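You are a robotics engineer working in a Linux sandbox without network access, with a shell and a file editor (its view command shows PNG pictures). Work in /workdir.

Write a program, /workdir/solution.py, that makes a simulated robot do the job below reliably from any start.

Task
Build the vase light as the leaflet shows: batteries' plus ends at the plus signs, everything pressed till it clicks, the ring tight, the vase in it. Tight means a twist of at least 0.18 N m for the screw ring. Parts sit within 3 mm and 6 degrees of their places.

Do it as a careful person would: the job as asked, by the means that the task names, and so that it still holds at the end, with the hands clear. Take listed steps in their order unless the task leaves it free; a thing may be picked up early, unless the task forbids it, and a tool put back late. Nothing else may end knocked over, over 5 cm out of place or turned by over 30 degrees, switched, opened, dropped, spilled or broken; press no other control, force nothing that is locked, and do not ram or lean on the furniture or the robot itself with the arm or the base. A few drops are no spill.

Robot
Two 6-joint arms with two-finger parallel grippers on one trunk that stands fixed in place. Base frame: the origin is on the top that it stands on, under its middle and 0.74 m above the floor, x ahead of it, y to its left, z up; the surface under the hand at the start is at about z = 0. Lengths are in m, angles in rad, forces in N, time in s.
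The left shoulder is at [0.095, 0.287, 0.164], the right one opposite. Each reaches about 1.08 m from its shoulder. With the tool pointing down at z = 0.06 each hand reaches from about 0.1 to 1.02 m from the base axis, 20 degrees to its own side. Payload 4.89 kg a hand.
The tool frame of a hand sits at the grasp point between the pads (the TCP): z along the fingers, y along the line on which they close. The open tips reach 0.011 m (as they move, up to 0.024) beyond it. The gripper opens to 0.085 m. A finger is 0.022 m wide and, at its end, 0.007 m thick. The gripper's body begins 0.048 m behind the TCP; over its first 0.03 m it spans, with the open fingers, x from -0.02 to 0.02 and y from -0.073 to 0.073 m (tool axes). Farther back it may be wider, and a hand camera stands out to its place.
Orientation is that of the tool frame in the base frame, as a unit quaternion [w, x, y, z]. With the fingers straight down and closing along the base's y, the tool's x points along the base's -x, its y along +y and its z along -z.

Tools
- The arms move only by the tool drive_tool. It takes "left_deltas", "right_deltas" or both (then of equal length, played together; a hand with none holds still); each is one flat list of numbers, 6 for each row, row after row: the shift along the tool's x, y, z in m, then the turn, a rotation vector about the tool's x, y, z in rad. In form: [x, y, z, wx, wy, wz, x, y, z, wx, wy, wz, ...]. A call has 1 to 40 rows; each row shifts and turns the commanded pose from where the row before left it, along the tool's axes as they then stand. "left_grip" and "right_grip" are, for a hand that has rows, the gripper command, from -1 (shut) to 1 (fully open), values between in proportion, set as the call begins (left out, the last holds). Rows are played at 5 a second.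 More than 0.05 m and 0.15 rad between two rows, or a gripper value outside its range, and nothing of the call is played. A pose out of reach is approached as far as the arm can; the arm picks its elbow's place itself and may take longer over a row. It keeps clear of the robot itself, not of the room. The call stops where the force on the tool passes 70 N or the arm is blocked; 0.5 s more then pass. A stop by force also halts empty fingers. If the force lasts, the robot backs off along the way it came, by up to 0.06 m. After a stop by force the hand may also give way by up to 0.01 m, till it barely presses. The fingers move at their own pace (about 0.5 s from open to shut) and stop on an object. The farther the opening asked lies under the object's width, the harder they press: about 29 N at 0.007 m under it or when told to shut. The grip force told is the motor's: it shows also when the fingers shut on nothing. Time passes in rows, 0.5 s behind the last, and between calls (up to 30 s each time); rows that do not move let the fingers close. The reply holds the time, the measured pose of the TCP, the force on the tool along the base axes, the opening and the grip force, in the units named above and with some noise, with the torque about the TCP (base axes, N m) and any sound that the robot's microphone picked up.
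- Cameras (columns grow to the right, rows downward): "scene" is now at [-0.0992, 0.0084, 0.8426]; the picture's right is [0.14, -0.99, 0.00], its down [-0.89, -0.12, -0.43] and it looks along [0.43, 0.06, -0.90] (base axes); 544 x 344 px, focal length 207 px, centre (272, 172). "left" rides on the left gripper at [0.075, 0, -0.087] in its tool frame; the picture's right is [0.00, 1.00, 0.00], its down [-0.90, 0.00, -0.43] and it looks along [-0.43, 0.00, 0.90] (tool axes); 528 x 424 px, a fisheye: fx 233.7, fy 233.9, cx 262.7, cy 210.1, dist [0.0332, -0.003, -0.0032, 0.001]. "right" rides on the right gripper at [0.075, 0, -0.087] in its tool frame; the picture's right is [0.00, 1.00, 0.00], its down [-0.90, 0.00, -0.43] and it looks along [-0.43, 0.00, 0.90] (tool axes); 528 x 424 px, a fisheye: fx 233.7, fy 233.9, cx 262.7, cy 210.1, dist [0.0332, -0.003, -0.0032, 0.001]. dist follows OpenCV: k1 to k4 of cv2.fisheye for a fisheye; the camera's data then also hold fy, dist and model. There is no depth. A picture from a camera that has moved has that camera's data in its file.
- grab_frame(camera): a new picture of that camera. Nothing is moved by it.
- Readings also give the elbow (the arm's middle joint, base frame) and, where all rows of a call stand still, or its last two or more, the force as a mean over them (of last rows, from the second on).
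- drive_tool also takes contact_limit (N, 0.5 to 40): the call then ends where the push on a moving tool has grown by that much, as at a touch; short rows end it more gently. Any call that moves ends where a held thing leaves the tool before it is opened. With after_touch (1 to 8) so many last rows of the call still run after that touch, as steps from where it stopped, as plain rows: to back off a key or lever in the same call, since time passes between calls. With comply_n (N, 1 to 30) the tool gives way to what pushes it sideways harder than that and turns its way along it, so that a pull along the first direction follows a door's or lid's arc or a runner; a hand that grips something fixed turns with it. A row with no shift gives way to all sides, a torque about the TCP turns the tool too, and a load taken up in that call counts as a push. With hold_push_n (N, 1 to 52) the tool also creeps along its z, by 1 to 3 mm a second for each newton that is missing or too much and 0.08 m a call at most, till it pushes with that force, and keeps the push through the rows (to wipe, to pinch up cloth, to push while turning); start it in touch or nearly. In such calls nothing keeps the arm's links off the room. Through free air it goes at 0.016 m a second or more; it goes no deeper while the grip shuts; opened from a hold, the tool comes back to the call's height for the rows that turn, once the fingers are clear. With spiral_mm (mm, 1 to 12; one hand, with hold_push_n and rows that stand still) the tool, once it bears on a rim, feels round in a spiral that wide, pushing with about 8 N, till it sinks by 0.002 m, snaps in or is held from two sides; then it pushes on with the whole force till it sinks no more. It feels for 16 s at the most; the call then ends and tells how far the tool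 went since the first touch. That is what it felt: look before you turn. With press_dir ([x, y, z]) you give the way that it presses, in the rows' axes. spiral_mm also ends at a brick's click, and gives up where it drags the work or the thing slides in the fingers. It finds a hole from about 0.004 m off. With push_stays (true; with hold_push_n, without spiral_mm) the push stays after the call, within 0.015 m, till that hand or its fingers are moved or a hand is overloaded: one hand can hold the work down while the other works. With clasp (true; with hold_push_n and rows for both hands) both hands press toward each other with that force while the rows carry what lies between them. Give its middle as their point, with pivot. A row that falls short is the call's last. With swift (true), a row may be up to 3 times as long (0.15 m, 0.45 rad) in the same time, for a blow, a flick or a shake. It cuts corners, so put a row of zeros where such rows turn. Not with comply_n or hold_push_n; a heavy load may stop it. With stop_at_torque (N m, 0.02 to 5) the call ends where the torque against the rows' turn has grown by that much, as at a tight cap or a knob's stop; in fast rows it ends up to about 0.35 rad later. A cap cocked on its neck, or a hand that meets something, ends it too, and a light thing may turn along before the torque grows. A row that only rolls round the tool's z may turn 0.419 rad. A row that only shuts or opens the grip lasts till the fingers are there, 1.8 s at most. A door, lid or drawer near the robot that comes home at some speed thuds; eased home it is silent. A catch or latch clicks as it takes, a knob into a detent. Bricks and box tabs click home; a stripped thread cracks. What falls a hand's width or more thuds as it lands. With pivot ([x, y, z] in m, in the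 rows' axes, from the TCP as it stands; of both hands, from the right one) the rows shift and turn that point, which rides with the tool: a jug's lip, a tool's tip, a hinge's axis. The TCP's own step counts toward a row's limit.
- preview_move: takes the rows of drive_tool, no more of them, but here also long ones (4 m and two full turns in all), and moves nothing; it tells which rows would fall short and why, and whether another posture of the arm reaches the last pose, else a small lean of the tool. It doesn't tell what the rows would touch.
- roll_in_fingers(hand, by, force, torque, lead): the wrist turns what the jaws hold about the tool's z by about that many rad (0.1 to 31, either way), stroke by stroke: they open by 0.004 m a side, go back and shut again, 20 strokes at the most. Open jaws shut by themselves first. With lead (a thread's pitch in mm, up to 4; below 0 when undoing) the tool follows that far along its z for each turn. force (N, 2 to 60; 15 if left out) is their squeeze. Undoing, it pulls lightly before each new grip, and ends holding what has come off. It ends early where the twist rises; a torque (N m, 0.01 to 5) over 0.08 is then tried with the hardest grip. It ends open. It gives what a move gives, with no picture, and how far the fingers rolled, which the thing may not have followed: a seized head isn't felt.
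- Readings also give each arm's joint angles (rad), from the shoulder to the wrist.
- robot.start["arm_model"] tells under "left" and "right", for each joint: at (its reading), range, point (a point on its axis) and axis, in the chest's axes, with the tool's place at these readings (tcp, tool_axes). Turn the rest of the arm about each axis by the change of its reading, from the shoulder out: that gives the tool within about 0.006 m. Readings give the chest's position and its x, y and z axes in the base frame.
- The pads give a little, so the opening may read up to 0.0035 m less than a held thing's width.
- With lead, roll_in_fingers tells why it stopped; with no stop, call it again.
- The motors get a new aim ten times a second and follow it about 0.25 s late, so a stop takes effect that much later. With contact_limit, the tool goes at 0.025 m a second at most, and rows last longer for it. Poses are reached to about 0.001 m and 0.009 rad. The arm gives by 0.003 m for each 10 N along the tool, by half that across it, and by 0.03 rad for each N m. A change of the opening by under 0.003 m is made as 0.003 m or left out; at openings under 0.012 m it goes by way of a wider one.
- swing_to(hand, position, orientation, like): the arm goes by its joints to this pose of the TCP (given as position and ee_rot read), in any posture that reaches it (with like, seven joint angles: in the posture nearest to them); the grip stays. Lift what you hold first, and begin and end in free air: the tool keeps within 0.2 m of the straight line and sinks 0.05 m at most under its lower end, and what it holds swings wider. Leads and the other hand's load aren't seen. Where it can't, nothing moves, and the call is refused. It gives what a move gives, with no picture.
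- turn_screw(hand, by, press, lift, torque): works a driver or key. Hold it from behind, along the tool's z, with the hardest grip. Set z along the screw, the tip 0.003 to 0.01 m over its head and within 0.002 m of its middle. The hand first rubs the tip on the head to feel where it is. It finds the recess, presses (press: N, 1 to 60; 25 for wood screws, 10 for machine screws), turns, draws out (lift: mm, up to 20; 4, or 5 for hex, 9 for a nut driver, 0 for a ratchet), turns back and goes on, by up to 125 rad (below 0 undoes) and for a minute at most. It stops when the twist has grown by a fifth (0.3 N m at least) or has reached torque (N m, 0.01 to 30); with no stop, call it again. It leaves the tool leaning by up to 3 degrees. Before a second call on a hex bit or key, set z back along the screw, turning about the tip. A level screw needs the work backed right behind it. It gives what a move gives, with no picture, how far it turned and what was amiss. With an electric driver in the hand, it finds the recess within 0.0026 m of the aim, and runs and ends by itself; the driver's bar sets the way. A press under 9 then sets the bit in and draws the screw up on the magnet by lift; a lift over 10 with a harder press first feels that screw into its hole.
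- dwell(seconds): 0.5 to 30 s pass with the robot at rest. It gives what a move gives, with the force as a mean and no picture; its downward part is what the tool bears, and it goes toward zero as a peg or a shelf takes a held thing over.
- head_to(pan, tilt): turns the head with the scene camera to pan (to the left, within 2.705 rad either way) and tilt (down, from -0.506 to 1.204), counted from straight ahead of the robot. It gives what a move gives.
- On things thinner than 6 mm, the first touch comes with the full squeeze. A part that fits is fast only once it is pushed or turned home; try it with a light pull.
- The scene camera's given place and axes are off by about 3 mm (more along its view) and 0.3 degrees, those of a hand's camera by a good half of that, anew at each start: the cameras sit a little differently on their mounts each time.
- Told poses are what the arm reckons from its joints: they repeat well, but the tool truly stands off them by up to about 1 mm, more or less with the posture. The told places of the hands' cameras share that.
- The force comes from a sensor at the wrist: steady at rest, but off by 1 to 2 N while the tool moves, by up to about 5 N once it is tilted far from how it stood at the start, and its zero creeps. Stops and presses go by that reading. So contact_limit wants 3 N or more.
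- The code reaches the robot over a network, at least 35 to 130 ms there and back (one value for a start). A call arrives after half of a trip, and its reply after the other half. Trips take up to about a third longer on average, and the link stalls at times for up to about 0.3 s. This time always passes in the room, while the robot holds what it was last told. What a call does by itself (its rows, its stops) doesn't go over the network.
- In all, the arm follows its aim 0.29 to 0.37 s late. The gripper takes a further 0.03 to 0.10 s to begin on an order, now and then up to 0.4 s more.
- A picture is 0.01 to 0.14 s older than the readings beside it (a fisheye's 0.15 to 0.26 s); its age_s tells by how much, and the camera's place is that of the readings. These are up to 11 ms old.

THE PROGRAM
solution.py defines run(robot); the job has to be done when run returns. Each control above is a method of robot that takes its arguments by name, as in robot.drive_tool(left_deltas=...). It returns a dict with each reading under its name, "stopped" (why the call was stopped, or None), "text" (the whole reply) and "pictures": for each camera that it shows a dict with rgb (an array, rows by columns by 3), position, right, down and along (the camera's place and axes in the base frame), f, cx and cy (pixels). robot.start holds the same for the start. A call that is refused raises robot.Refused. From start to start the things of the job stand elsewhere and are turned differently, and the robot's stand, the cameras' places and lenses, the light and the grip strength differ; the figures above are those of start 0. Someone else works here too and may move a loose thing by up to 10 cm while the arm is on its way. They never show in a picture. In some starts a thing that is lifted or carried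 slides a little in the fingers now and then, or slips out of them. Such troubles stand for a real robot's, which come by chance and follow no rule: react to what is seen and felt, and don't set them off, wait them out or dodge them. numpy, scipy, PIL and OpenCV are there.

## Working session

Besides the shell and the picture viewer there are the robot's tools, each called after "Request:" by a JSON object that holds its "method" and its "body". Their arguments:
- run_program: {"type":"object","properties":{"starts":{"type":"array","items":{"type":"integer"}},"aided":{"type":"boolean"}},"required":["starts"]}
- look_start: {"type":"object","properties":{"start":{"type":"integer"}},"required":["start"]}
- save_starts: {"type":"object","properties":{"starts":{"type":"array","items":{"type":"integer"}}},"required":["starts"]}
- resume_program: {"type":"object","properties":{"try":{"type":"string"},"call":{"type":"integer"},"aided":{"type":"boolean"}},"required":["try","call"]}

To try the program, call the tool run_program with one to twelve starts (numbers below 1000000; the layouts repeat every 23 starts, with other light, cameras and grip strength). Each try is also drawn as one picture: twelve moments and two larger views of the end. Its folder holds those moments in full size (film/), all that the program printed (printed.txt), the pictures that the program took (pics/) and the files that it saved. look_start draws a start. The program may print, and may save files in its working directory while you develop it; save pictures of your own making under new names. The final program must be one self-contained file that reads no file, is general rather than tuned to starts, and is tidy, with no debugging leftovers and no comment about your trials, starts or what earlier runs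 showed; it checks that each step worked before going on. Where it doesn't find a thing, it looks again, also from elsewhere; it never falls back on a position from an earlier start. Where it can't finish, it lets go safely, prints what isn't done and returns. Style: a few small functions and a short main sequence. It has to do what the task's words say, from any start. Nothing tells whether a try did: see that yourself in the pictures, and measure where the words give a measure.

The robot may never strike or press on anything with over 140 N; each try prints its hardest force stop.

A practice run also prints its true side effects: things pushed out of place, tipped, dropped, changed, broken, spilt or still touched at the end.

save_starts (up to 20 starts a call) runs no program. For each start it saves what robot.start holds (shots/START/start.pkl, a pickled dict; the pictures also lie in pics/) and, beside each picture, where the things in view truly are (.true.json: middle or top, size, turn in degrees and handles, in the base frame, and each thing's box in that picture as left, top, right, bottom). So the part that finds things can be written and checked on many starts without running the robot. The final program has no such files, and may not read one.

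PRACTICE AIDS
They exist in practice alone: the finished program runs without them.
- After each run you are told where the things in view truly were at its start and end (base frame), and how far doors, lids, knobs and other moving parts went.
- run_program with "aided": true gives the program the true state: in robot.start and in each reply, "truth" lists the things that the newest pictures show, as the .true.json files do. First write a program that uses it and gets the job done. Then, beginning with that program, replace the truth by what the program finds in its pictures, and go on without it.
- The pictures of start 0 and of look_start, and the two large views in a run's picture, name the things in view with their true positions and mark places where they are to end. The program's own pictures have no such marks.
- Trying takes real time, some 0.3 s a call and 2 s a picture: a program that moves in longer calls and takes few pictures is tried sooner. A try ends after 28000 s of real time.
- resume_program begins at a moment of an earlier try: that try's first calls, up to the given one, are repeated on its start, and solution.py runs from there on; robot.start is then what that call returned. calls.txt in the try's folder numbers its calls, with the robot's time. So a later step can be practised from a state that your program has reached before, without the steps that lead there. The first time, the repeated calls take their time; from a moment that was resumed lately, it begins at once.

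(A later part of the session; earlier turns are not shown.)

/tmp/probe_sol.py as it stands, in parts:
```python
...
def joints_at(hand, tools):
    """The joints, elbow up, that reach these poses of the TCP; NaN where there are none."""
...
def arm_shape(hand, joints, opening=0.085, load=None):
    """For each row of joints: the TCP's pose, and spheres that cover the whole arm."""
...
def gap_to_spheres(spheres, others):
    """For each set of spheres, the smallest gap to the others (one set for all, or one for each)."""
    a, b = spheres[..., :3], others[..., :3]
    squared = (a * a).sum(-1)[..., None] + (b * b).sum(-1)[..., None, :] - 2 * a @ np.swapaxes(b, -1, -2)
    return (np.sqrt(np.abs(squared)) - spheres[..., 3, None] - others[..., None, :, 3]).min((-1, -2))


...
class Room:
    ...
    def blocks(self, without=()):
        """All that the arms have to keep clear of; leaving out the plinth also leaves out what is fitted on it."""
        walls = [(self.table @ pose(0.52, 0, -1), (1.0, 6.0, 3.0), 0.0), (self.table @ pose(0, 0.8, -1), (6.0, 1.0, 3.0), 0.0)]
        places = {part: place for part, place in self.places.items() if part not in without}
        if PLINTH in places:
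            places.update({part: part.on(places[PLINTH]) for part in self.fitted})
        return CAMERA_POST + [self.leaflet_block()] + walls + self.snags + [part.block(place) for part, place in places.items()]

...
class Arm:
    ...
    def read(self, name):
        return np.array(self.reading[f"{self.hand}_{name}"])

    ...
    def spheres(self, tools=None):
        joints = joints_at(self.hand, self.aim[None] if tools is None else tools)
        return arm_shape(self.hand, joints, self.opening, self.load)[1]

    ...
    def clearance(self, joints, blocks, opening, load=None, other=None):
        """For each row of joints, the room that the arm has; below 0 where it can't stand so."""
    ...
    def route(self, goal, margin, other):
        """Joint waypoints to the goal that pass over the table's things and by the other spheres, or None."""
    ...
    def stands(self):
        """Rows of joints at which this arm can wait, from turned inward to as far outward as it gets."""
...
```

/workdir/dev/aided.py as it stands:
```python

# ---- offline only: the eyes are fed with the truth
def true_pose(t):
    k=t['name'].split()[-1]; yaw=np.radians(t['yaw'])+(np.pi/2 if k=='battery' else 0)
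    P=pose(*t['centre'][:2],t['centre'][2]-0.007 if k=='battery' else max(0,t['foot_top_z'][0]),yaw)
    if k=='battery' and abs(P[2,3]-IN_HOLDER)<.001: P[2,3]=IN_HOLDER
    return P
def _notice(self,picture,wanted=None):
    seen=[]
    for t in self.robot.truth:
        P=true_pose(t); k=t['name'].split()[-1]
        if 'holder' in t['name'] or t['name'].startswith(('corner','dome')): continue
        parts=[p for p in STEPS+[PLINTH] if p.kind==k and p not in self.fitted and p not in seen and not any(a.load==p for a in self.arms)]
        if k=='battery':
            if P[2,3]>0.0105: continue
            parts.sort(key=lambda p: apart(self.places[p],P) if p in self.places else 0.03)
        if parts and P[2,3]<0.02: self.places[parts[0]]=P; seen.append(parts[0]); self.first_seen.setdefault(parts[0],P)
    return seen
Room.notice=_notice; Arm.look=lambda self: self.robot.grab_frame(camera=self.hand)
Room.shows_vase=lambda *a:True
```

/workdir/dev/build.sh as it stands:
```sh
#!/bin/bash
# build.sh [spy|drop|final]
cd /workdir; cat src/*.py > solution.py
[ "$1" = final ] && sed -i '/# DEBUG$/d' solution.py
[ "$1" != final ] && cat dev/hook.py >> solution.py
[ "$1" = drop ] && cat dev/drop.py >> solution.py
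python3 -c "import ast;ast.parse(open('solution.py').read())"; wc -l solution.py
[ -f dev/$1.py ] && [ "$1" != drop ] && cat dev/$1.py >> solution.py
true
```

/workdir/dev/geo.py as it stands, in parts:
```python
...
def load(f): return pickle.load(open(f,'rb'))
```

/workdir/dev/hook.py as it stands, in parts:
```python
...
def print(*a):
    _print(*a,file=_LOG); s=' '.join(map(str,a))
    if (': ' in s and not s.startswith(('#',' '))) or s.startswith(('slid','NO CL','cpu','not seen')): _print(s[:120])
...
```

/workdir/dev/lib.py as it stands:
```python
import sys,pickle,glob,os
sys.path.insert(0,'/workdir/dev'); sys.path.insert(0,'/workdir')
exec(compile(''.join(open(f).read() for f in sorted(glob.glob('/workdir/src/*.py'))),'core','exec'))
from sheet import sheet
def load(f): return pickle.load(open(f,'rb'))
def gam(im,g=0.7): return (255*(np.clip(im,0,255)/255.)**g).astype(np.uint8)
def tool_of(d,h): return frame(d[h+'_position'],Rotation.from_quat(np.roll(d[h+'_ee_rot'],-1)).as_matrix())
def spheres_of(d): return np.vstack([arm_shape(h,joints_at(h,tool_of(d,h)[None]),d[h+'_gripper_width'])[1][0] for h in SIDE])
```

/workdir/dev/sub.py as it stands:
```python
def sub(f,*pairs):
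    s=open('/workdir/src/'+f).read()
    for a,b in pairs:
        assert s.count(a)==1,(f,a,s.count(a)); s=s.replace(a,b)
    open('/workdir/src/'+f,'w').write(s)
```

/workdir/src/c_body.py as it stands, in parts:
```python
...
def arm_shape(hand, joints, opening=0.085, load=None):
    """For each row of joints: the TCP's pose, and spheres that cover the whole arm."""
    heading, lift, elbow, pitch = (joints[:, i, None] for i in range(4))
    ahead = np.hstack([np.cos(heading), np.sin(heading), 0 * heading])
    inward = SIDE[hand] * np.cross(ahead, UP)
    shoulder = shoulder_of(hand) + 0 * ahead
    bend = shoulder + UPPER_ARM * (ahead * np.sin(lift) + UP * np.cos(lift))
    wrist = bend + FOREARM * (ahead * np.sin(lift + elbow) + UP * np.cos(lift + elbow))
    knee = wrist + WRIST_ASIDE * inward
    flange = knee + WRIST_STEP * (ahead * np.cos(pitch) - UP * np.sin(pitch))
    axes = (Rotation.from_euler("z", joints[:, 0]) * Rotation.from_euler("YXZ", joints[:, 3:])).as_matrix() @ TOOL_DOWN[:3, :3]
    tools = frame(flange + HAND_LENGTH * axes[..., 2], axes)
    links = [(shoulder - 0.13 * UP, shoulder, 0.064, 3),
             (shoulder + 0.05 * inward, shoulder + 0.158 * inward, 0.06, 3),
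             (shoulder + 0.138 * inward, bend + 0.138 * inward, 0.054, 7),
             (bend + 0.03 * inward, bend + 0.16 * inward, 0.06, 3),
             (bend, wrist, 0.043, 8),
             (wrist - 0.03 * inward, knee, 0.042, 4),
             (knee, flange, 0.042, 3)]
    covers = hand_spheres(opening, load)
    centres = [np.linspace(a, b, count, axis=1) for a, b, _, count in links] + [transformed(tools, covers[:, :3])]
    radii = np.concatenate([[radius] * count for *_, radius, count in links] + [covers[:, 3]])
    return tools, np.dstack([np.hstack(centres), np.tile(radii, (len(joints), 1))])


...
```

View /tmp/a.png

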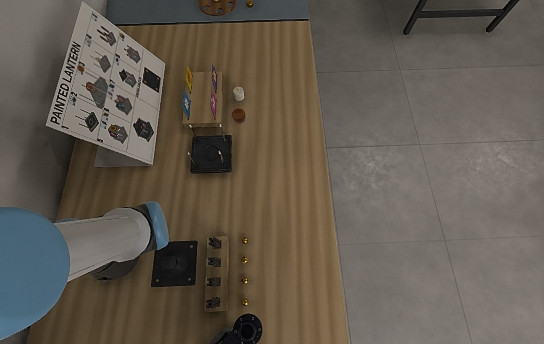

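```bash
cd /workdir/dev; export OMP_NUM_THREADS=1 OPENBLAS_NUM_THREADS=1; python3 - <<'E'
from sub import sub
sub('c_body.py',("(bend, wrist, 0.043, 8),","(bend, wrist + 0.09 * (wrist - bend), 0.043, 8),"))
E
cd ..; bash dev/build.sh spy; bash dev/allfake.sh
```

```text
1570 solution.py
0 cpu 2 t 287  l:bat l:bat l:cov l:puc l:cap l:rin r:kno r:vas []
1 cpu 3 t 306  l:bat l:bat l:cov l:puc l:cap l:rin/0.2 l:rin l:kno r:vas []
2 cpu 10 t 333  r:bat r:bat r:cov r:puc l:cap/0.5 l:cap l:rin l:kno l:vas []
3 cpu 2 t 298  l:bat l:bat l:cov/0.2 l:cov l:puc l:cap l:rin l:kno l:vas []
4 cpu 4 t 311  r:bat r:bat l:cov/0.5 r:cov r:puc r:cap r:rin r:kno r:vas []
5 cpu 7 t 377  l:bat r:bat l:bat l:cov/0.2 l:cov r:puc r:cap r:rin l:kno/0.2 l:kno l:vas []
6 cpu 32 t 438  r:pli (0.04,9) l:bat l:bat r:bat l:cov/0.4 l:cov r:puc r:cap/0.4 r:cap r:rin l:kno r:kno r:vas []
7 cpu 21 t 425  r:pli (0.04,-26) l:bat r:bat l:bat r:bat l:cov r:cov r:puc r:cap r:rin l:kno l:vas []
8 cpu 7 t 304  l:bat l:bat l:cov l:puc l:cap l:rin r:kno r:vas []
9 cpu 12 t 367  l:bat l:bat l:cov r:puc l:puc l:cap r:rin l:rin l:kno l:vas []
10 cpu 15 t 380  l:bat l:bat l:cov l:puc r:cap/0.2 r:cap r:rin/0.2 r:rin l:kno/0.2 l:kno l:vas []
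11 cpu 13 t 353  r:bat r:bat r:cov/0.4 l:cov l:puc l:cap l:rin/0.2 l:rin l:kno l:vas []
12 cpu 3 t 373  l:bat/0.2 l:bat l:bat/0.2 l:bat/0.2 l:bat l:cov l:puc l:cap/0.2 r:cap r:rin l:kno r:vas []
13 cpu 2 t 269  l:bat l:bat l:cov r:puc r:cap r:rin l:kno r:vas []
14 cpu 8 t 285  l:bat l:bat r:cov r:puc r:cap r:rin l:kno l:vas []
15 cpu 2 t 302  l:bat l:bat l:cov r:puc l:cap r:rin l:kno l:vas []
16 cpu 8 t 311  l:bat l:bat l:cov l:puc l:cap/0.2 r:cap r:rin r:kno r:vas []
17 cpu 26 t 329  r:pli (0.03,19) l:bat l:bat l:cov r:puc r:cap r:rin l:kno r:kno r:vas []
18 cpu 29 t 414  l:bat r:bat l:bat r:bat l:cov r:cov r:puc r:cap r:rin l:kno r:kno r:vas []
19 cpu 5 t 313  l:bat l:bat r:cov r:puc r:cap l:rin r:kno r:vas []
20 cpu 6 t 428  l:bat l:bat l:bat r:bat l:bat l:cov l:puc l:cap r:rin/0.2 r:rin l:kno l:vas []
21 cpu 24 t 372  l:pli (0.02,-23) l:bat l:bat l:cov r:puc l:puc l:cap r:rin/0.2 l:rin l:kno l:vas []
22 cpu 18 t 377  l:bat l:bat l:cov/0.4 r:cov r:puc r:cap l:rin l:kno l:vas ['battery cover: the right arm finds no free way', 'battery cover: the right arm finds no free way', 'battery cover: the right arm finds no free way', 'battery cover: the right arm find
```

```bash
cd /workdir; export OMP_NUM_THREADS=1; cat > /tmp/t3.py <<'E'
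import glob,pickle,numpy as np
for r in sorted(glob.glob('runs/0[23]*_start*')):
    fs=sorted(glob.glob(r+'/p*.pkl'))
    if len(fs)<5: continue
    tr=None
    for f in fs[:12]:
        d=pickle.load(open(f,'rb'))
        for t in d['truth']:
            if t['name']=='leaflet' and tr is None: tr=t
    L=d['leaflet']
    if tr is None or L is None: continue
    c=np.array(tr['centre']); e=(np.linalg.inv(L)@np.r_[c,1])[:2]
    print(r[5:],(e*1000).round(),round((np.degrees(np.arctan2(L[1,0],L[0,0]))-tr['yaw']+180)%360-180),end=' | ')
E
python3 /tmp/t3.py
```

```text
021_start230 [99. -0.] 88 | 021_start232 [92.  7.] 89 | 021_start234 [95.  2.] 90 | 022_start231 [91.  2.] 88 | 022_start232 [92.  7.] 89 | 022_start233 [91. -8.] 90 | 022_start234 [95.  2.] 90 | 022_start235 [95.  3.] 88 | 022_start236 [102.   2.] 89 | 023_start232 [92.  7.] 89 | 023_start237 [94.  5.] 89 | 023_start238 [105.   1.] 89 | 023_start239 [104.  -4.] 89 | 023_start240 [96.  6.] 90 | 023_start241 [85. -2.] 88 | 023_start242 [97.  4.] 89 | 023_start243 [98. -3.] 90 | 023_start244 [100.  -1.] 89 | 023_start245 [92.  0.] 91 | 023_start246 [99. -5.] 90 | 025_start232 [92.  7.] 89 | 025_start239 [104.  -4.] 89 | 025_start244 [100.  -1.] 89 | 025_start247 [98.  9.] 89 | 025_start248 [94.  3.] 90 | 025_start249 [93.  1.] 88 | 025_start250 [97. -6.] 89 | 025_start251 [92. -3.] 89 | 025_start252 [101.  -4.] 91 | 025_start253 [88.  9.] 88 | 025_start254 [97. -5.] 88 | 025_start255 [100.  -5.] 89 | 026_start244 [100.  -1.] 90 | 026_start250 [97. -6.] 89 | 026_start255 [100.  -5.] 89 | 026_start256 [97.  1.] 90 | 026_start257 [95.  2.] 90 | 026_start258 [95.  2.] 89 | 026_start259 [101.  -9.] 89 | 026_start260 [87. -2.] 89 | 028_start304 [95.  3.] 88 | 028_start306 [102.   6.] 92 | 028_start307 [95. -1.] 89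 | 029_start303 [85.  5.] 88 | 030_start300 [91.  2.] 88 | 030_start305 [102.   2.] 89 | 030_start309 [95. -8.] 90 | 031_start245 [92.  0.] 91 | 031_start301 [100.  -5.] 89 | 031_start302 [88.  3.] 92 | 031_start308 [96.  3.] 89 | 031_start309 [95. -8.] 90 | 031_start311 [97. -0.] 92 | 032_start231 [91.  2.] 88 | 032_start233 [91. -8.] 90 | 032_start234 [95.  2.] 90 | 032_start235 [95.  3.] 88 | 032_start236 [102.   2.] 89 | 032_start237 [94.  5.] 89 | 032_start238 [105.   1.] 89 | 032_start241 [85. -2.] 88 | 033_start231 [  -1. -420.] 66 | 
```

```bash
cd /workdir; export OMP_NUM_THREADS=1 OPENBLAS_NUM_THREADS=1; cat dev/fake.py; tail -1 /tmp/f2.txt
```

```text
from lib import *
import lib,time,io,contextlib
from layouts import layout
exec(open('/workdir/dev/aided.py').read(),lib.__dict__)
class Fake:
    class Refused(Exception): pass
    def __init__(s,k):
        s.start=load(f'shots/{k}/start.pkl'); s.truth=[dict(t) for t in layout(k%23)]; s.T={h:tool_of(s.start,h) for h in SIDE}; s.w={h:.085 for h in SIDE}; s.t=0; s.held={}; s.n=0; s.pics=0; s.log=[]
        if not any(t['name']=='dimmer knob' for t in s.truth): s.truth.append(dict(name='dimmer knob',centre=[.45,.35,.009],yaw=0,foot_top_z=[0,.017]))
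    def reply(s,stopped=None,text=''):
        r=dict(stopped=stopped,text=text,t=s.t)
        for h in SIDE:
            r[h+'_position']=s.T[h][:3,3]; r[h+'_ee_rot']=np.roll(Rotation.from_matrix(s.T[h][:3,:3]).as_quat(),1); r[h+'_gripper_width']=s.w[h]; r[h+'_grasp_force']=0; r[h+'_moment']=[0,0,.4]; r[h+'_contact_force']=[0,0,0]
        return r
    def grab_frame(s,camera): s.pics+=1; return dict(pictures={camera:s.start['pictures']['scene']})
    def drive_tool(s,**kw):
        h='left' if 'left_deltas' in kw else 'right'; rows=np.reshape(kw[h+'_deltas'],(-1,6)); assert len(rows)<=40; s.n+=1; s.t+=len(rows)*.2+.6
        assert norm(rows[:,:3],axis=1).max()<=.05 and (norm(rows[:,3:],axis=1).max()<=.15 or (abs(rows[:,3:5]).max()<1e-6 and abs(rows[:,5]).max()<.419)),rows
        if h+'_grip' in kw:
            w=(kw[h+'_grip']+1)*.0425; s.w[h]=w
            if w==0:
                t=min([t for t in s.truth if t['name'].split()[-1] in [p.kind for p in STEPS+[PLINTH]]],key=lambda t:norm(lib.true_pose(t)[:2,3]+(lib.true_pose(t)[:2,:2]@COLLAR if 'plinth' in t['name'] else 0)-s.T[h][:2,3])+(.002 if t['foot_top_z'][0]>.02 and 'ring' not in t['name'] or 'plinth' in t['name'] else 0))
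                p=[p for p in STEPS+[PLINTH] if p.kind==t['name'].split()[-1]][0]; s.w[h]=p.handle[1]; s.held[h]=(t,inv(s.T[h])@lib.true_pose(t),p)
                if abs(s.held[h][1][1,0])>.7: s.w[h]=p.handle[0]
                if not s.log or p.kind=='battery' or s.log[-1]!=h[0]+':'+p.kind[:3]: s.log.append(h[0]+':'+p.kind[:3]+('' if s.T[h][2,2]<-.99 else '/%.1f'%np.arccos(-s.T[h][2,2])))
            else: s.held.pop(h,None)
        stop=None; text='snap'
        for r in rows:
            N=stepped(s.T[h],r)
            if 'contact_limit' in kw and h in s.held:
                t,rel,p=s.held[h]; P=N@rel; pl=[lib.true_pose(t) for t in s.truth if 'plinth' in t['name']][0]
                if P[2,3]<(p.seat[2] if p.seat and apart(P,pl)<.09 else 0)-.0005: stop='force'; text+=" on the row's line"; break
            if 'stop_at_torque' in kw:
                s.ring=getattr(s,'ring',0)+r[5]
                if s.ring>12.55: stop='torque'; break
            s.T[h]=N
        if h in s.held:
            t,rel,p=s.held[h]; P=s.T[h]@rel
            if p==PLINTH: s.log.append('(%.2f,%.0f)'%(apart(P,lib.true_pose(t)),np.degrees(step_between(P,lib.true_pose(t))[5])))
            t['centre']=[*P[:2,3],P[2,3]+.007]; t['foot_top_z']=[P[2,3],0]; t['yaw']=np.degrees(np.arctan2(P[1,0],P[0,0]))-(90 if p.kind=='battery' else 0)
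        return s.reply(stop,text)
def mb(self,picture):
    l=transformed(inv(self.table),TABLE_GRID); self.bare=(l[...,0]<0)&(l[...,0]>-.85)&(l[...,1]<0)
    for h in SIDE: self.bare&=norm(TABLE_GRID[...,:2]-shoulder_of(h)[:2],axis=2)>.09
lib.Room.map_bare_table=mb
for k in (map(int,sys.argv[1:]) if len(sys.argv)>1 else range(23)):
    f=Fake(k); t=time.time(); out=io.StringIO()
    with contextlib.redirect_stdout(out): lib.run(f)
    print(k,'cpu %.0f'%(time.time()-t),'t %.0f'%f.t,'calls',f.n,'pics',f.pics,*f.log,[l for l in out.getvalue().split('\n') if ':' in l],flush=True)
22 cpu 18 t 377 calls 185 pics 39 l:bat l:bat l:cov/0.4 r:cov r:puc r:cap l:rin l:kno l:vas ['battery cover: the right arm finds no free way', 'battery cover: the right arm finds no free way', 'battery cover: the right arm finds no free way', 'battery cover: the right arm finds no free way']
```

```bash
cd /workdir; export OMP_NUM_THREADS=1 OPENBLAS_NUM_THREADS=1; sed 's/^for k in (map.*/_tr=lib.Arm.travel\ndef tr(self,tools,opening=None):\n    try: return _tr(self,tools,opening)\n    except lib.Trouble:\n        e=joints_at(self.hand,np.array([self.aim,tools[0]])); o=self.other\n        print("FAIL",self.hand,e.round(2),"goal",tools[0][:3,3].round(3),"room",self.clearance(e,self.room.blocks(),self.opening,self.load).round(3),self.clearance(e,self.room.blocks(),self.opening,self.load,o.spheres()[0]).round(3),"other",joints_at(o.hand,o.aim).round(2),self.load and self.load.name,file=sys.stderr); raise\nlib.Arm.travel=tr\n&/' dev/fake.py > dev/fake3.py; python3 dev/fake3.py 22 22 22 22 2>&1 | cut -c1-300
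```

```text
22 cpu 5 t 301 calls 150 pics 35 l:bat l:bat r:cov r:puc r:cap l:rin l:kno l:vas []
22 cpu 5 t 300 calls 150 pics 35 l:bat l:bat r:cov r:puc r:cap l:rin l:kno l:vas []
22 cpu 4 t 305 calls 149 pics 35 l:bat l:bat r:cov r:puc r:cap l:rin l:kno l:vas []
22 cpu 5 t 304 calls 149 pics 35 l:bat l:bat r:cov r:puc r:cap l:rin l:kno l:vas []
```

```bash
cd /workdir; export OMP_NUM_THREADS=1 OPENBLAS_NUM_THREADS=1; (python3 dev/fake3.py 11 12 13 14 15 16 17 18 19 20 21 22 > /tmp/f1.txt 2>&1 & python3 dev/fake3.py 22 21 20 19 18 17 16 15 14 13 12 11 10 9 8 7 6 5 4 3 2 1 0 > /tmp/f2.txt 2>&1; wait); grep -h -A1 FAIL /tmp/f1.txt /tmp/f2.txt | cut -c1-260
```

```text
FAIL right [[-2.2   0.2   1.3   0.    0.   -0.42]
 [ 1.27  0.64  1.14  0.    0.    1.  ]] goal [0.15  0.323 0.182] room [0.135 0.025] [ 0.135 -0.054] other [-0.   -0.1   1.7   0.    0.    2.32] None
FAIL right [[-2.2   0.2   1.3   0.    0.   -0.42]
 [ 1.17  0.51  1.37 -0.09  0.18  1.09]] goal [0.172 0.297 0.187] room [0.135 0.056] [ 0.135 -0.018] other [-0.2   0.2   1.3   0.    0.    2.32] None
FAIL right [[-2.2   0.2   1.3   0.    0.   -0.42]
 [ 1.27  0.6   1.21  0.    0.    1.28]] goal [0.142 0.307 0.182] room [0.135 0.018] [ 0.135 -0.051] other [-0.   -0.1   1.7   0.    0.    2.87] None
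FAIL right [[-2.2   0.2   1.3   0.    0.   -0.42]
 [ 1.27  0.6   1.21  0.    0.    1.28]] goal [0.142 0.307 0.182] room [0.135 0.018] [ 0.135 -0.051] other [-0.   -0.1   1.7   0.    0.    2.87] None
```

```bash
cd /workdir; export OMP_NUM_THREADS=1 OPENBLAS_NUM_THREADS=1; python3 - <<'E'
s=open('dev/fake3.py').read()
s=s.replace('; raise\n','''
        st=o.stands(); sp=arm_shape(self.hand,joints_at(self.hand,np.array(tools)),self.opening,self.load)[1][:,3:].reshape(-1,4)
        T,S=arm_shape(o.hand,st,o.opening); away=gap_to_spheres(S[:,3:],sp); cl=o.clearance(st,self.room.blocks(),o.opening,None,self.spheres()[0])
        for i in np.argsort(-away)[:6]: print("  ",st[i].round(2),away[i].round(3),cl[i].round(3),o.route(T[i],0.008,self.spheres()[0]) is not None,file=sys.stderr)
        print('  retreat',o.retreat[-1].round(2),np.unique(st[:,0].round(1)),self.room.table[:2,3],file=sys.stderr)
        raise SystemExit
''')
open('dev/fake4.py','w').write(s)
E
python3 dev/fake4.py 11 12 13 14 15 16 17 18 19 20 21 22 2>&1 | tail -10 | cut -c1-250
```

```text
21 cpu 28 t 372 calls 172 pics 42 l:pli (0.00,-0) (0.02,-23) l:bat l:bat l:cov r:puc l:puc l:cap r:rin/0.2 l:rin l:kno l:vas []
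FAIL right [[-2.2   0.2   1.3   0.    0.   -0.42]
 [ 1.27  0.64  1.14  0.    0.    1.  ]] goal [0.15  0.323 0.182] room [0.135 0.025] [ 0.135 -0.054] other [-0.   -0.1   1.7   0.    0.    2.32] None
   [-0.8   0.2   1.3   0.    0.    2.32] 0.038 0.134 True
   [-0.4  -0.1   1.7   0.    0.    2.32] 0.022 0.121 True
   [-0.6   0.2   1.65  0.    0.    2.32] 0.009 0.128 True
   [-0.6   0.2   1.3   0.    0.    2.32] 0.009 0.128 True
   [-0.2  -0.1   1.7   0.    0.    2.32] 0.009 0.11 True
   [-0.2  -0.15  2.    0.    0.    2.32] 0.009 0.11 True
  retreat [0.03 0.58 0.58 0.05] [-0.8 -0.6 -0.4 -0.2 -0.   0.2  0.4  0.6  0.8  1.   1.2  1.4  1.6  1.8] [0.78  0.535]
```

```bash
cd /workdir; cat dev/drop.py; cat dev/sum.sh; bash dev/build.sh drop
```

```text
# ---- practice only: lets things fall on purpose, to try the recovery
_follow0=Arm.follow; _R=[]; _when={}
def _follow(self,poses,opening=None):
    if not _R:
        _R.append(np.random.default_rng(int(np.asarray(self.robot.start['pictures']['scene']['rgb'])[:50].sum())))
        for p in STEPS:
            if _R[0].random()<dict(battery=.15,cover=.2,vase=.35).get(p.kind,.65): _when[p]=_R[0].choice([0,1,1,1,2,3],p=[.35,.15,.15,.15,.15,.05])
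        print('# drops',{p.name:int(k) for p,k in _when.items()})
    if self.load in _when:
        _when[self.load]-=1
        if _when[self.load]<0:
            del _when[self.load]; k=_R[0].integers(len(poses)//2,len(poses)) if len(poses)<7 else _R[0].integers(1,len(poses)); w=self.opening
            self.drive(poses[:k]); print('DROP: ',self.load.name,self.aim[:3,3].round(2))
            self.drive(poses[k:k+4],min(w+.012,.085),rest=1); self.drive(opening=0.0,rest=1); self.opening=w; self.check_grip()
    return _follow0(self,poses,opening)
Arm.follow=_follow
#!/bin/bash
# sum.sh run : per start, the touches and what was amiss
for d in /workdir/runs/$1_*; do echo -n "${d##*/}: "; grep -E "touch \[|pressed \[|fingertips|slid by|WRONG|MOVED|^not seen|^[a-zA-Z ]*: " $d/log.txt | python3 -c "
import sys,re
o=[]
for l in sys.stdin:
    l=l.strip(); m=re.match(r'(.*) (touch|pressed) \[(.*)\] (\w+)',l)
    if m: o.append((m[1].split()[-1][:3]+':' if m[2]=='touch' else '>')+m[3].split()[-1]+('' if m[4]=='True' else '!'))
    elif l.startswith('seen'): o+=[re.sub(r'\[.*?\]','',x) for x in re.findall(r'\w+(?:\+\w+\[.*?\])?(?:\(.*?\))?(?:!WRONG)?',l) if 'WRONG' in x or 'MOVED' in x]
    else: o.append('<'+l.replace('slid by ','s')[:70]+'>')
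print(' '.join(o).replace(' >','>')[:${2:-600}])"; done
1587 solution.py
```

Request:
{"method": "run_program", "body": {"starts": [235,231,262,266,270,274], "aided": true}}

```text
start 235: the program ran to its end; ended at 684 s after 373 calls; force stops 0; side effects: none; picture: runs/038_start235/film.png
truly, at the start (base frame, m): walnut plinth middle [0.325, 0.311, 0.021], turned -51.0 degrees; diffuser cap middle [0.316, 0.124, 0.008], turned 101.0 degrees; orange bud vase middle [0.207, -0.108, 0.058], turned 54.0 degrees; battery middle [0.429, 0.559, 0.015], turned -110.0 degrees; battery middle [0.414, 0.517, 0.015], turned -110.0 degrees; battery cover middle [0.242, 0.606, 0.01], turned -4.0 degrees; lamp puck middle [0.114, 0.215, 0.012], turned 172.0 degrees; screw ring middle [0.128, 0.014, 0.016], turned -178.0 degrees; dimmer knob middle [0.277, 0.493, 0.009], turned -161.0 degrees; leaflet middle [0.612, 0.182, 0.133], turned -77.0 degrees; cell holder middle [0.422, 0.539, 0.006], turned -110.0 degrees; corner post middle [0.285, -0.265, 0.054], turned -90.0 degrees
truly, at the end (base frame, m): walnut plinth middle [0.325, 0.31, 0.021], turned -52.0 degrees; orange bud vase middle [0.373, 0.268, 0.118], turned 23.0 degrees; battery cover middle [0.302, 0.359, 0.037], turned -52.0 degrees; screw ring middle [0.373, 0.269, 0.052], turned -150.0 degrees; dimmer knob middle [0.304, 0.279, 0.039], turned 118.0 degrees; pink pane middle [0.305, -0.871, 0.053], turned -90.0 degrees; leaflet middle [0.612, 0.182, 0.133], turned -77.0 degrees; blue pane middle [0.395, -0.871, 0.053], turned -90.0 degrees; pane holder middle [0.35, -0.925, 0.015], turned -90.0 degrees; candle cup middle [0.225, -0.85, 0.013], turned -90.0 degrees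; cell holder middle [0.422, 0.539, 0.006], turned -110.0 degrees; leaflet middle [0.604, -0.89, 0.133], turned -90.0 degrees; lantern base middle [0.315, -0.71, 0.061], turned -90.0 degrees
DROP:  lamp puck [0.22 0.25 0.2 ]
lamp puck: the lamp puck is not in the fingers
lamp puck: it has fallen over
form: puck 2->2 0.87 yaw 0 true 180 off 0
form: puck 1->1 0.70 yaw 3 true 90 off 1
form: puck 0->0 0.79 yaw -0 true 0 off 0
DROP:  diffuser cap [0.35 0.18 0.2 ]
diffuser cap: the diffuser cap is not in the fingers
form: cap 0->0 0.96 yaw 0 true 0 off 1
DROP:  vase [0.36 0.2  0.32]
vase: the vase is not in the fingers
vase: it has fallen over
cpu 24.3

start 231: the program ran to its end; ended at 768 s after 421 calls; force stops 0; side effects: none; picture: runs/038_start231/film.png
truly, at the start (base frame, m): walnut plinth middle [0.231, -0.169, 0.021], turned -40.0 degrees; diffuser cap middle [0.407, -0.24, 0.008], turned -170.0 degrees; orange bud vase middle [0.471, -0.402, 0.058], turned -171.0 degrees; battery middle [0.047, 0.104, 0.015], turned -54.0 degrees; battery middle [0.073, 0.069, 0.015], turned -54.0 degrees; battery cover middle [0.044, -0.232, 0.01], turned -5.0 degrees; lamp puck middle [0.379, -0.161, 0.012], turned -82.0 degrees; screw ring middle [0.277, -0.471, 0.016], turned -165.0 degrees; dimmer knob middle [0.189, 0.034, 0.009], turned 0.0 degrees; leaflet middle [0.505, 0.012, 0.133], turned -37.0 degrees; corner post middle [0.601, -0.552, 0.054], turned -45.0 degrees; corner post middle [0.636, -0.587, 0.054], turned -45.0 degrees; dome nut middle [0.543, -0.602, 0.009], turned -45.0 degrees; corner post middle [0.672, -0.622, 0.054], turned -45.0 degrees; dome nut middle [0.582, -0.641, 0.009], turned -45.0 degrees; post holder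 middle [0.654, -0.605, 0.012], turned -45.0 degrees
truly, at the end (base frame, m): walnut plinth middle [0.231, -0.168, 0.021], turned -40.0 degrees; diffuser cap middle [0.286, -0.199, 0.05], turned 119.0 degrees; orange bud vase middle [0.285, -0.199, 0.118], turned -146.0 degrees; battery cover middle [0.198, -0.126, 0.037], turned -40.0 degrees; lamp puck middle [0.286, -0.199, 0.041], turned -73.0 degrees; screw ring middle [0.286, -0.199, 0.052], turned -4.0 degrees; dimmer knob middle [0.217, -0.204, 0.039], turned -25.0 degrees; leaflet middle [0.505, 0.012, 0.133], turned -37.0 degrees
DROP:  battery cover [ 0.13 -0.16  0.2 ]
battery cover: the battery cover is not in the fingers
form: cover 0->2 0.96 yaw -180 true 180 off 1
battery cover: it has fallen over
form: cover 2->2 0.96 yaw -0 true 180 off 1
form: cover 2->2 0.96 yaw 0 true 180 off 0
form: cover 0->0 0.94 yaw -0 true 0 off 0
DROP:  lamp puck [ 0.28 -0.2   0.21]
lamp puck: the lamp puck is not in the fingers
form: puck 0->0 0.93 yaw 0 true 0 off 1
DROP:  diffuser cap [ 0.31 -0.18  0.21]
diffuser cap: the diffuser cap is not in the fingers
diffuser cap: it has fallen over
form: cap 1->1 0.85 yaw 1 true 90 off 1
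form: cap 0->2 0.69 yaw -0 true 180 off 1
diffuser cap: it has fallen over
form: cap 2->2 0.68 yaw -0 true 180 off 1
form: cap 1->1 0.88 yaw 1 true 90 off 1
form: cap 0->0 0.96 yaw 0 true 0 off 1
DROP:  vase [ 0.41 -0.29  0.29]
vase: the vase is not in the fingers
vase: it has fallen over
cpu 30.9

start 262: the program ran to its end; ended at 734 s after 388 calls; force stops 0; side effects: none; picture: runs/038_start262/film.png
truly, at the start (base frame, m): walnut plinth middle [0.36, 0.372, 0.021], turned 112.0 degrees; diffuser cap middle [0.263, 0.148, 0.008], turned -89.0 degrees; orange bud vase middle [0.107, 0.117, 0.058], turned 28.0 degrees; battery middle [0.562, 0.537, 0.015], turned -112.0 degrees; battery middle [0.546, 0.496, 0.015], turned -112.0 degrees; battery cover middle [0.291, 0.622, 0.01], turned -86.0 degrees; lamp puck middle [0.135, 0.264, 0.012], turned -41.0 degrees; screw ring middle [0.026, 0.252, 0.016], turned 161.0 degrees; dimmer knob middle [0.494, 0.424, 0.009], turned -66.0 degrees; leaflet middle [0.503, -0.032, 0.133], turned -140.0 degrees; cell holder middle [0.554, 0.518, 0.006], turned -112.0 degrees
truly, at the end (base frame, m): walnut plinth middle [0.36, 0.373, 0.021], turned 112.0 degrees; diffuser cap middle [0.326, 0.426, 0.05], turned -3.0 degrees; orange bud vase middle [0.325, 0.425, 0.118], turned 156.0 degrees; battery cover middle [0.369, 0.32, 0.037], turned 112.0 degrees; screw ring middle [0.326, 0.425, 0.052], turned -80.0 degrees; dimmer knob middle [0.389, 0.397, 0.039], turned 69.0 degrees; cell holder middle [0.554, 0.518, 0.006], turned -112.0 degrees; leaflet middle [0.503, -0.032, 0.133], turned -140.0 degrees; corner post middle [-0.057, -0.106, 0.054], turned -135.0 degrees; corner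 post middle [-0.092, -0.141, 0.054], turned -135.0 degrees
DROP:  lamp puck [0.14 0.26 0.19]
lamp puck: the lamp puck is not in the fingers
form: puck 0->0 0.80 yaw 0 true 0 off 0
form: puck 0->0 0.75 yaw 0 true 0 off 1
DROP:  diffuser cap [0.27 0.15 0.14]
diffuser cap: the diffuser cap is not in the fingers
form: cap 0->0 0.95 yaw 0 true 0 off 1
DROP:  dimmer knob [0.41 0.44 0.2 ]
dimmer knob: the dimmer knob is not in the fingers
dimmer knob: it has fallen over
form: knob 1->1 0.89 yaw -19 true 90 off 3
form: knob 1->1 0.84 yaw -1 true 90 off 3
form: knob 0->2 0.72 yaw -0 true 180 off 1
dimmer knob: it has fallen over
form: knob 2->2 0.72 yaw -0 true 180 off 1
form: knob 1->1 0.96 yaw 1 true 90 off 1
form: knob 0->0 0.86 yaw 0 true 0 off 2
cpu 43.3

start 266: the program ran to its end; ended at 543 s after 329 calls; force stops 0; side effects: none; picture: runs/038_start266/film.png
truly, at the start (base frame, m): walnut plinth middle [0.356, 0.337, 0.021], turned -117.0 degrees; diffuser cap middle [0.16, 0.228, 0.008], turned -71.0 degrees; orange bud vase middle [0.242, 0.04, 0.058], turned 70.0 degrees; battery middle [0.61, 0.427, 0.015], turned -145.0 degrees; battery middle [0.573, 0.402, 0.015], turned -145.0 degrees; battery cover middle [0.347, 0.581, 0.01], turned -54.0 degrees; lamp puck middle [0.21, 0.262, 0.012], turned 140.0 degrees; screw ring middle [0.073, 0.169, 0.016], turned -25.0 degrees; dimmer knob middle [0.585, 0.555, 0.009], turned -80.0 degrees; leaflet middle [0.522, 0.027, 0.133], turned -121.0 degrees; cell holder middle [0.593, 0.415, 0.006], turned -145.0 degrees
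truly, at the end (base frame, m): walnut plinth middle [0.374, 0.344, 0.021], turned -124.0 degrees; diffuser cap middle [0.349, 0.286, 0.05], turned 155.0 degrees; orange bud vase middle [0.349, 0.286, 0.118], turned 20.0 degrees; battery cover middle [0.413, 0.38, 0.037], turned -124.0 degrees; screw ring middle [0.349, 0.286, 0.052], turned -22.0 degrees; dimmer knob middle [0.338, 0.354, 0.039], turned 18.0 degrees; leaflet middle [0.522, 0.027, 0.133], turned -121.0 degrees; cell holder middle [0.593, 0.415, 0.006], turned -145.0 degrees
DROP:  second battery [0.42 0.35 0.15]
second battery: the second battery is not in the fingers
second battery: the fingers don't get down beside the second battery
second battery: the fingers don't get down beside the second battery
second battery: the fingers don't get down beside the second battery
DROP:  diffuser cap [0.3  0.3  0.21]
diffuser cap: the diffuser cap is not in the fingers
form: cap 0->0 0.93 yaw 0 true 0 off 0
form: cap 0->0 0.96 yaw -0 true 0 off 1
DROP:  dimmer knob [0.58 0.55 0.14]
dimmer knob: the dimmer knob is not in the fingers
dimmer knob: it has fallen over
form: knob 1->0 0.95 yaw -0 true 0 off 0
form: knob 0->0 0.94 yaw -0 true 0 off 1
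cpu 24.3

start 270: the program ran to its end; ended at 587 s after 327 calls; force stops 0; side effects: none; picture: runs/038_start270/film.png
truly, at the start (base frame, m): walnut plinth middle [0.3, 0.429, 0.021], turned -95.0 degrees; diffuser cap middle [0.254, 0.23, 0.008], turned -14.0 degrees; orange bud vase middle [0.231, 0.101, 0.058], turned 38.0 degrees; battery middle [0.633, 0.516, 0.015], turned -141.0 degrees; battery middle [0.599, 0.488, 0.015], turned -141.0 degrees; battery cover middle [0.528, 0.612, 0.01], turned -14.0 degrees; lamp puck middle [0.126, 0.043, 0.012], turned 116.0 degrees; screw ring middle [0.152, 0.184, 0.016], turned 21.0 degrees; dimmer knob middle [0.657, 0.64, 0.009], turned -123.0 degrees; leaflet middle [0.521, 0.032, 0.133], turned -117.0 degrees; cell holder middle [0.617, 0.503, 0.006], turned -141.0 degrees
truly, at the end (base frame, m): walnut plinth middle [0.303, 0.396, 0.021], turned -102.0 degrees; orange bud vase middle [0.302, 0.332, 0.118], turned 71.0 degrees; battery cover middle [0.326, 0.445, 0.037], turned 78.0 degrees; screw ring middle [0.302, 0.333, 0.052], turned -16.0 degrees; dimmer knob middle [0.265, 0.392, 0.039], turned 102.0 degrees; leaflet middle [0.521, 0.032, 0.133], turned -117.0 degrees
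DROP:  lamp puck [0.13 0.04 0.11]
lamp puck: the lamp puck is not in the fingers
form: puck 0->0 0.95 yaw 0 true 0 off 0
DROP:  screw ring [0.2  0.24 0.2 ]
screw ring: the screw ring is not in the fingers
form: ring 0->2 0.45 yaw 0 true 180 off 1
screw ring: it has fallen over
form: ring 2->2 0.44 yaw 0 true 180 off 1
form: ring 1->1 0.91 yaw -0 true 90 off 1
form: ring 0->0 0.68 yaw -0 true 0 off 1
DROP:  dimmer knob [0.66 0.64 0.1 ]
dimmer knob: the dimmer knob is not in the fingers
dimmer knob: it has fallen over
form: knob 1->0 0.96 yaw 0 true 0 off 1
form: knob 0->0 0.92 yaw 0 true 0 off 1
form: knob 0->0 0.88 yaw 0 true 0 off 1
cpu 43.8

start 274: the program ran to its end; ended at 1157 s after 636 calls; force stops 0; side effects: none; picture: runs/038_start274/film.png
truly, at the start (base frame, m): walnut plinth middle [0.343, 0.579, 0.021], turned 46.0 degrees; diffuser cap middle [0.308, 0.068, 0.008], turned 81.0 degrees; orange bud vase middle [0.273, 0.3, 0.058], turned -77.0 degrees; battery middle [0.237, 0.775, 0.015], turned -87.0 degrees; battery middle [0.239, 0.731, 0.015], turned -87.0 degrees; battery cover middle [0.345, 0.891, 0.01], turned -117.0 degrees; lamp puck middle [0.248, 0.411, 0.012], turned -176.0 degrees; screw ring middle [0.085, 0.281, 0.016], turned 2.0 degrees; dimmer knob middle [0.142, 0.739, 0.009], turned 91.0 degrees; corner post middle [0.285, -0.065, 0.054], turned -90.0 degrees; corner post middle [0.285, -0.115, 0.054], turned -90.0 degrees; corner post middle [0.285, -0.165, 0.054], turned -90.0 degrees; cell holder middle [0.238, 0.754, 0.006], turned -87.0 degrees; dome nut middle [0.208, -0.06, 0.009], turned -90.0 degrees; post holder middle [0.285, -0.14, 0.012], turned -90.0 degrees; lantern roof middle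 [0.41, -0.17, 0.028], turned -90.0 degrees
truly, at the end (base frame, m): walnut plinth middle [0.371, 0.574, 0.021], turned 34.0 degrees; orange bud vase middle [0.273, 0.302, 0.058], turned -77.0 degrees; battery cover middle [0.321, 0.555, 0.037], turned -147.0 degrees; screw ring middle [0.416, 0.618, 0.052], turned 92.0 degrees; dimmer knob middle [0.236, 0.775, 0.018], turned -77.0 degrees; cell holder middle [0.238, 0.755, 0.006], turned -87.0 degrees; lantern roof middle [0.41, -0.17, 0.028], turned -90.0 degrees; corner post middle [0.285, -0.215, 0.054], turned -90.0 degrees; corner post middle [0.285, -0.165, 0.054], turned -90.0 degrees; corner post middle [0.285, -0.115, 0.054], turned -90.0 degrees; post holder middle [0.285, -0.14, 0.012], turned -90.0 degrees; corner post middle [0.285, -0.065, 0.054], turned -90.0 degrees; lantern base middle [0.315, -0.51, 0.061], turned -90.0 degrees; dome nut middle [0.208, -0.225, 0.009], turned -90.0 degrees
ide the lamp puck
form: puck 1->1 0.42 yaw 2 true 0 off 18
lamp puck: the fingers don't get down beside the lamp puck
not seen lamp puck
lamp puck: it has fallen over
form: puck 1->1 0.51 yaw 91 true 0 off 61
form: puck 1->1 0.57 yaw 0 true 0 off 61
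lamp puck: the lamp puck is not in the fingers
form: puck 0->0 0.93 yaw 0 true 0 off 0
form: puck 0->0 0.90 yaw 0 true 0 off 0
DROP:  diffuser cap [0.48 0.47 0.21]
diffuser cap: the diffuser cap is not in the fingers
form: cap 0->0 0.94 yaw 0 true 0 off 1
DROP:  screw ring [0.23 0.23 0.14]
screw ring: the screw ring is not in the fingers
screw ring: it has fallen over
form: ring 1->1 0.77 yaw -0 true 90 off 1
form: ring 1->1 0.83 yaw 0 true 90 off 1
form: ring 0->0 0.75 yaw -0 true 0 off 1
DROP:  dimmer knob [0.14 0.74 0.14]
dimmer knob: the dimmer knob is not in the fingers
dimmer knob: it has fallen over
form: knob 1->0 0.92 yaw -0 true 0 off 0
form: knob 0->0 0.95 yaw -0 true 0 off 0
dimmer knob: the dimmer knob is not in the fingers
form: knob 0->2 0.35 yaw 0 true 151 off 3
dimmer knob: the fingers don't get down beside the dimmer knob
form: knob 0->2 0.37 yaw 0 true 150 off 4
not seen dimmer knob
form: knob 0->2 0.36 yaw 0 true 150 off 4
dimmer knob: the fingers don't get down beside the dimmer knob
dimmer knob: no hand gets at the dimmer knob
dimmer knob: no hand gets at the dimmer knob
form: knob 0->2 0.32 yaw 0 true 150 off 3
not seen dimmer knob
form: knob 0->2 0.32 yaw 0 true 150 off 4
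not seen dimmer knob
form: knob 0->2 0.36 yaw 0 true 150 off 4
dimmer knob: the fingers don't get down beside the dimmer knob
form: knob 0->2 0.36 yaw 0 true 150 off 2
not seen dimmer knob
form: knob 0->2 0.34 yaw 0 true 150 off 2
not seen dimmer knob
form: knob 0->2 0.33 yaw 0 true 150 off 2
not seen dimmer knob
form: knob 0->2 0.37 yaw 0 true 150 off 2
not seen dimmer knob
form: knob 0->2 0.33 yaw 0 true 150 off 2
not seen dimmer knob
form: knob 0->2 0.37 yaw 0 true 150 off 2
dimmer knob: the fingers don't get down beside the dimmer knob
dimmer knob: no hand gets at the dimmer knob
dimmer knob: no hand gets at the dimmer knob
form: knob 0->2 0.34 yaw 0 true 150 off 3
not seen dimmer knob
form: knob 0->2 0.37 yaw 0 true 150 off 2
not seen dimmer knob
form: knob 0->2 0.29 yaw 0 true 150 off 3
not seen dimmer knob
form: knob 0->2 0.31 yaw 0 true 150 off 3
not seen dimmer knob
form: knob 0->2 0.39 yaw 0 true 150 off 4
dimmer knob: the fingers don't get down beside the dimmer knob
Not in place: dimmer knob, vase
cpu 136.5
```

```bash
cd /workdir; cat dev/nb.py | head -50; cat dev/own.py | head -30; grep -n "knob" runs/038_start274/log.txt | grep -v "seen\|pic " | cut -c1-200 | sed -n 1,30p
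```

```text
from lib import *
import json
own=('plinth','cap','vase','battery','cover','puck','ring','knob')
L={}
for s in range(60):
    for f in glob.glob(f'/workdir/shots/{s}/pics/*.true.json'):
        T=json.load(open(f)); T=T if isinstance(T,list) else T.get('things') or list(T.values())[0]
        for t in T: L.setdefault(s%23,{})[t['name'],tuple(np.round(t['centre'],1))]=t
for d in glob.glob('/workdir/runs/0[23]*_start*'):
    s=int(d.split('start')[1])%23
    for f in sorted(glob.glob(d+'/p[0-9]*.pkl'))[::3]:
        for t in load(f)['truth']:
            if t['name'].split()[-1] not in own and '031_start245' not in d: L[s].setdefault((t['name'],tuple(np.round(t['centre'],1))),t)
for s in sorted(L):
    O=[t for t in L[s].values() if t['name'].split()[-1] in own]; N=[t for t in L[s].values() if t['name'].split()[-1] not in own and t['name'] not in('leaflet','cell holder')]
    P=np.array([t['centre'][:2] for t in O]); out=[]
    for tall in (0,.06):
        n=[t for t in N if t['foot_top_z'][1]>tall]
        if n:
            D=cdist(P,[t['centre'][:2] for t in n]); i,j=np.unravel_index(D.argmin(),D.shape); out.append(f"{D.min():.2f} {O[i]['name'].split()[-1]}-{n[j]['name']} top{n[j]['foot_top_z'][1]}")
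    print(s,out)
print({t['name']:(t['size'],t['foot_top_z']) for s in L for t in L[s].values() if t['name'].split()[-1] not in own})
# own.py : helpers for the program's own pictures (png + json)
from data import *
import json
def shot_of(f):
    s=json.load(open(f[:-4]+'.json')); s['rgb']=cv2.imread(f)[:,:,::-1].copy(); return s
def mounts_of(run,hand):
    s=shot_of(f'{run}/pics/000_{hand}.png'); C=told_camera(s)
    # tool straight down
    yaw=np.arctan2(-C[0,0],C[1,0]); R=(pose(yaw=yaw)@TOOL_DOWN)[:3,:3]
    told=frame([.075,0,-.087],R.T@C[:3,:3]); return told,*find_mount(s,told)
def own_pic(run,name,width=.03):
    hand=name.split('_')[1]; told,mount,sup=mounts_of(run,hand); s=shot_of(f'{run}/pics/{name}.png'); tool=told_camera(s)@inv(told)
    return Picture(s,tool@mount,[transformed(tool,p) for p in gripper_solids(width)]),tool
4:# drops {'diffuser cap': 1, 'screw ring': 2, 'dimmer knob': 0}
622:DROP:  dimmer knob [0.14 0.74 0.14]
625:dimmer knob: the dimmer knob is not in the fingers
630:dimmer knob: it has fallen over
636:form: knob 1->0 0.92 yaw -0 true 0 off 0
643:form: knob 0->0 0.95 yaw -0 true 0 off 0
652:dimmer knob: the dimmer knob is not in the fingers
656:      moved dimmer knob ([0.142, 0.739, 0.009], 92.0, 0) -> ([0.236, 0.775, 0.018], -77.0, 151)
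663:form: knob 0->2 0.35 yaw 0 true 151 off 3
671:dimmer knob: the fingers don't get down beside the dimmer knob
678:form: knob 0->2 0.37 yaw 0 true 150 off 4
696:form: knob 0->2 0.36 yaw 0 true 150 off 4
702:dimmer knob: the fingers don't get down beside the dimmer knob
704:dimmer knob: no hand gets at the dimmer knob
705:dimmer knob: no hand gets at the dimmer knob
711:form: knob 0->2 0.32 yaw 0 true 150 off 3
729:form: knob 0->2 0.32 yaw 0 true 150 off 4
744:form: knob 0->2 0.36 yaw 0 true 150 off 4
750:dimmer knob: the fingers don't get down beside the dimmer knob
757:form: knob 0->2 0.36 yaw 0 true 150 off 2
769:form: knob 0->2 0.34 yaw 0 true 150 off 2
784:form: knob 0->2 0.33 yaw 0 true 150 off 2
796:form: knob 0->2 0.37 yaw 0 true 150 off 2
808:form: knob 0->2 0.33 yaw 0 true 150 off 2
820:form: knob 0->2 0.37 yaw 0 true 150 off 2
826:dimmer knob: the fingers don't get down beside the dimmer knob
828:dimmer knob: no hand gets at the dimmer knob
829:dimmer knob: no hand gets at the dimmer knob
835:form: knob 0->2 0.34 yaw 0 true 150 off 3
847:form: knob 0->2 0.37 yaw 0 true 150 off 2
```

```bash
cd /workdir; export OMP_NUM_THREADS=1; cat > /tmp/t4.py <<'E'
import glob,pickle,numpy as np
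own=('plinth','cap','vase','battery','cover','puck','ring','knob','holder')
A={}
for r in sorted(glob.glob('runs/0[23]*_start*')):
    fs=sorted(glob.glob(r+'/p*.pkl'))
    if '033' in r[:9]: continue
    for f in fs[::2]:
        d=pickle.load(open(f,'rb')); T=d['table']
        if T is None: continue
        for t in d['truth']:
            if t['name'].split()[-1] in own and t['name'] not in('post holder','pane holder'): continue
            p=np.linalg.inv(T)@np.r_[t['centre'],1]
            A.setdefault((t['name'],round(p[1]/0.15) if t['name']!='leaflet' else int(p[1]<-1)),[]).append([*p[:2],t['foot_top_z'][1],*t['size'][:2],(t['yaw']-np.degrees(np.arctan2(T[1,0],T[0,0]))+180)%360-180])
for k,v in sorted(A.items()): v=np.array(v); print(k,len(v),np.median(v,0).round(3),np.ptp(v[:,:2],axis=0).round(2))
E
python3 /tmp/t4.py
```

```text
Traceback (most recent call last):
  File "/tmp/t4.py", line 8, in <module>
    d=pickle.load(open(f,'rb')); T=d['table']
                                   ~^^^^^^^^^
TypeError: list indices must be integers or slices, not str
```

```bash
cd /workdir; export OMP_NUM_THREADS=1; sed -i "s#glob.glob(r+'/p\*.pkl')#glob.glob(r+'/p[0-9][0-9][0-9].pkl')#; s#d=pickle.load(open(f,'rb')); T=d\['table'\]#d=pickle.load(open(f,'rb')); T=d.get('table') if isinstance(d,dict) else None#" /tmp/t4.py; python3 /tmp/t4.py
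```

```text
('blue pane', -12) 10 [-3.900e-01 -1.756e+00  9.800e-02  7.800e-02  4.000e-03 -9.000e+01] [0.01 0.02]
('candle cup', -12) 3 [-5.55e-01 -1.75e+00  2.60e-02  4.60e-02  4.60e-02 -9.00e+01] [0.   0.01]
('corner post', -9) 142 [-5.0e-01 -1.3e+00  1.0e-01  1.8e-02  1.8e-02 -9.0e+01] [0.03 0.03]
('corner post', -8) 1795 [-4.990e-01 -1.197e+00  1.000e-01  1.800e-02  1.800e-02 -9.000e+01] [0.04 0.14]
('corner post', -7) 21 [-5.040e-01 -1.097e+00  1.000e-01  1.800e-02  1.800e-02 -9.050e+01] [0.01 0.03]
('dome nut', -9) 47 [-5.720e-01 -1.315e+00  1.800e-02  1.900e-02  1.900e-02 -9.000e+01] [0.03 0.05]
('dome nut', -8) 865 [-5.760e-01 -1.192e+00  1.800e-02  1.900e-02  1.900e-02 -9.000e+01] [0.04 0.14]
('dome nut', -7) 12 [-5.800e-01 -1.091e+00  1.800e-02  1.900e-02  1.900e-02 -9.050e+01] [0.01 0.03]
('lantern base', -11) 44 [ -0.47   -1.595   0.121   0.132   0.132 -90.   ] [0.01 0.02]
('lantern roof', -9) 2 [-3.770e-01 -1.277e+00  5.500e-02  1.240e-01  1.240e-01 -9.000e+01] [0. 0.]
('lantern roof', -8) 233 [-3.730e-01 -1.256e+00  5.500e-02  1.240e-01  1.240e-01 -9.000e+01] [0.03 0.07]
('leaflet', 0) 1597 [ -0.173  -0.702   0.265   0.42    0.193 -83.5  ] [0.09 0.24]
('leaflet', 1) 9 [ -0.181  -1.775   0.265   0.42    0.193 -90.   ] [0.01 0.01]
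('pane holder', -12) 10 [-4.35e-01 -1.81e+00  3.00e-02  2.16e-01  1.30e-01 -9.00e+01] [0.01 0.01]
('pink pane', -12) 8 [-4.800e-01 -1.756e+00  9.800e-02  7.800e-02  4.000e-03 -9.000e+01] [0. 0.]
('post holder', -8) 472 [-4.990e-01 -1.225e+00  2.400e-02  1.960e-01  6.000e-02 -9.000e+01] [0.03 0.08]
```

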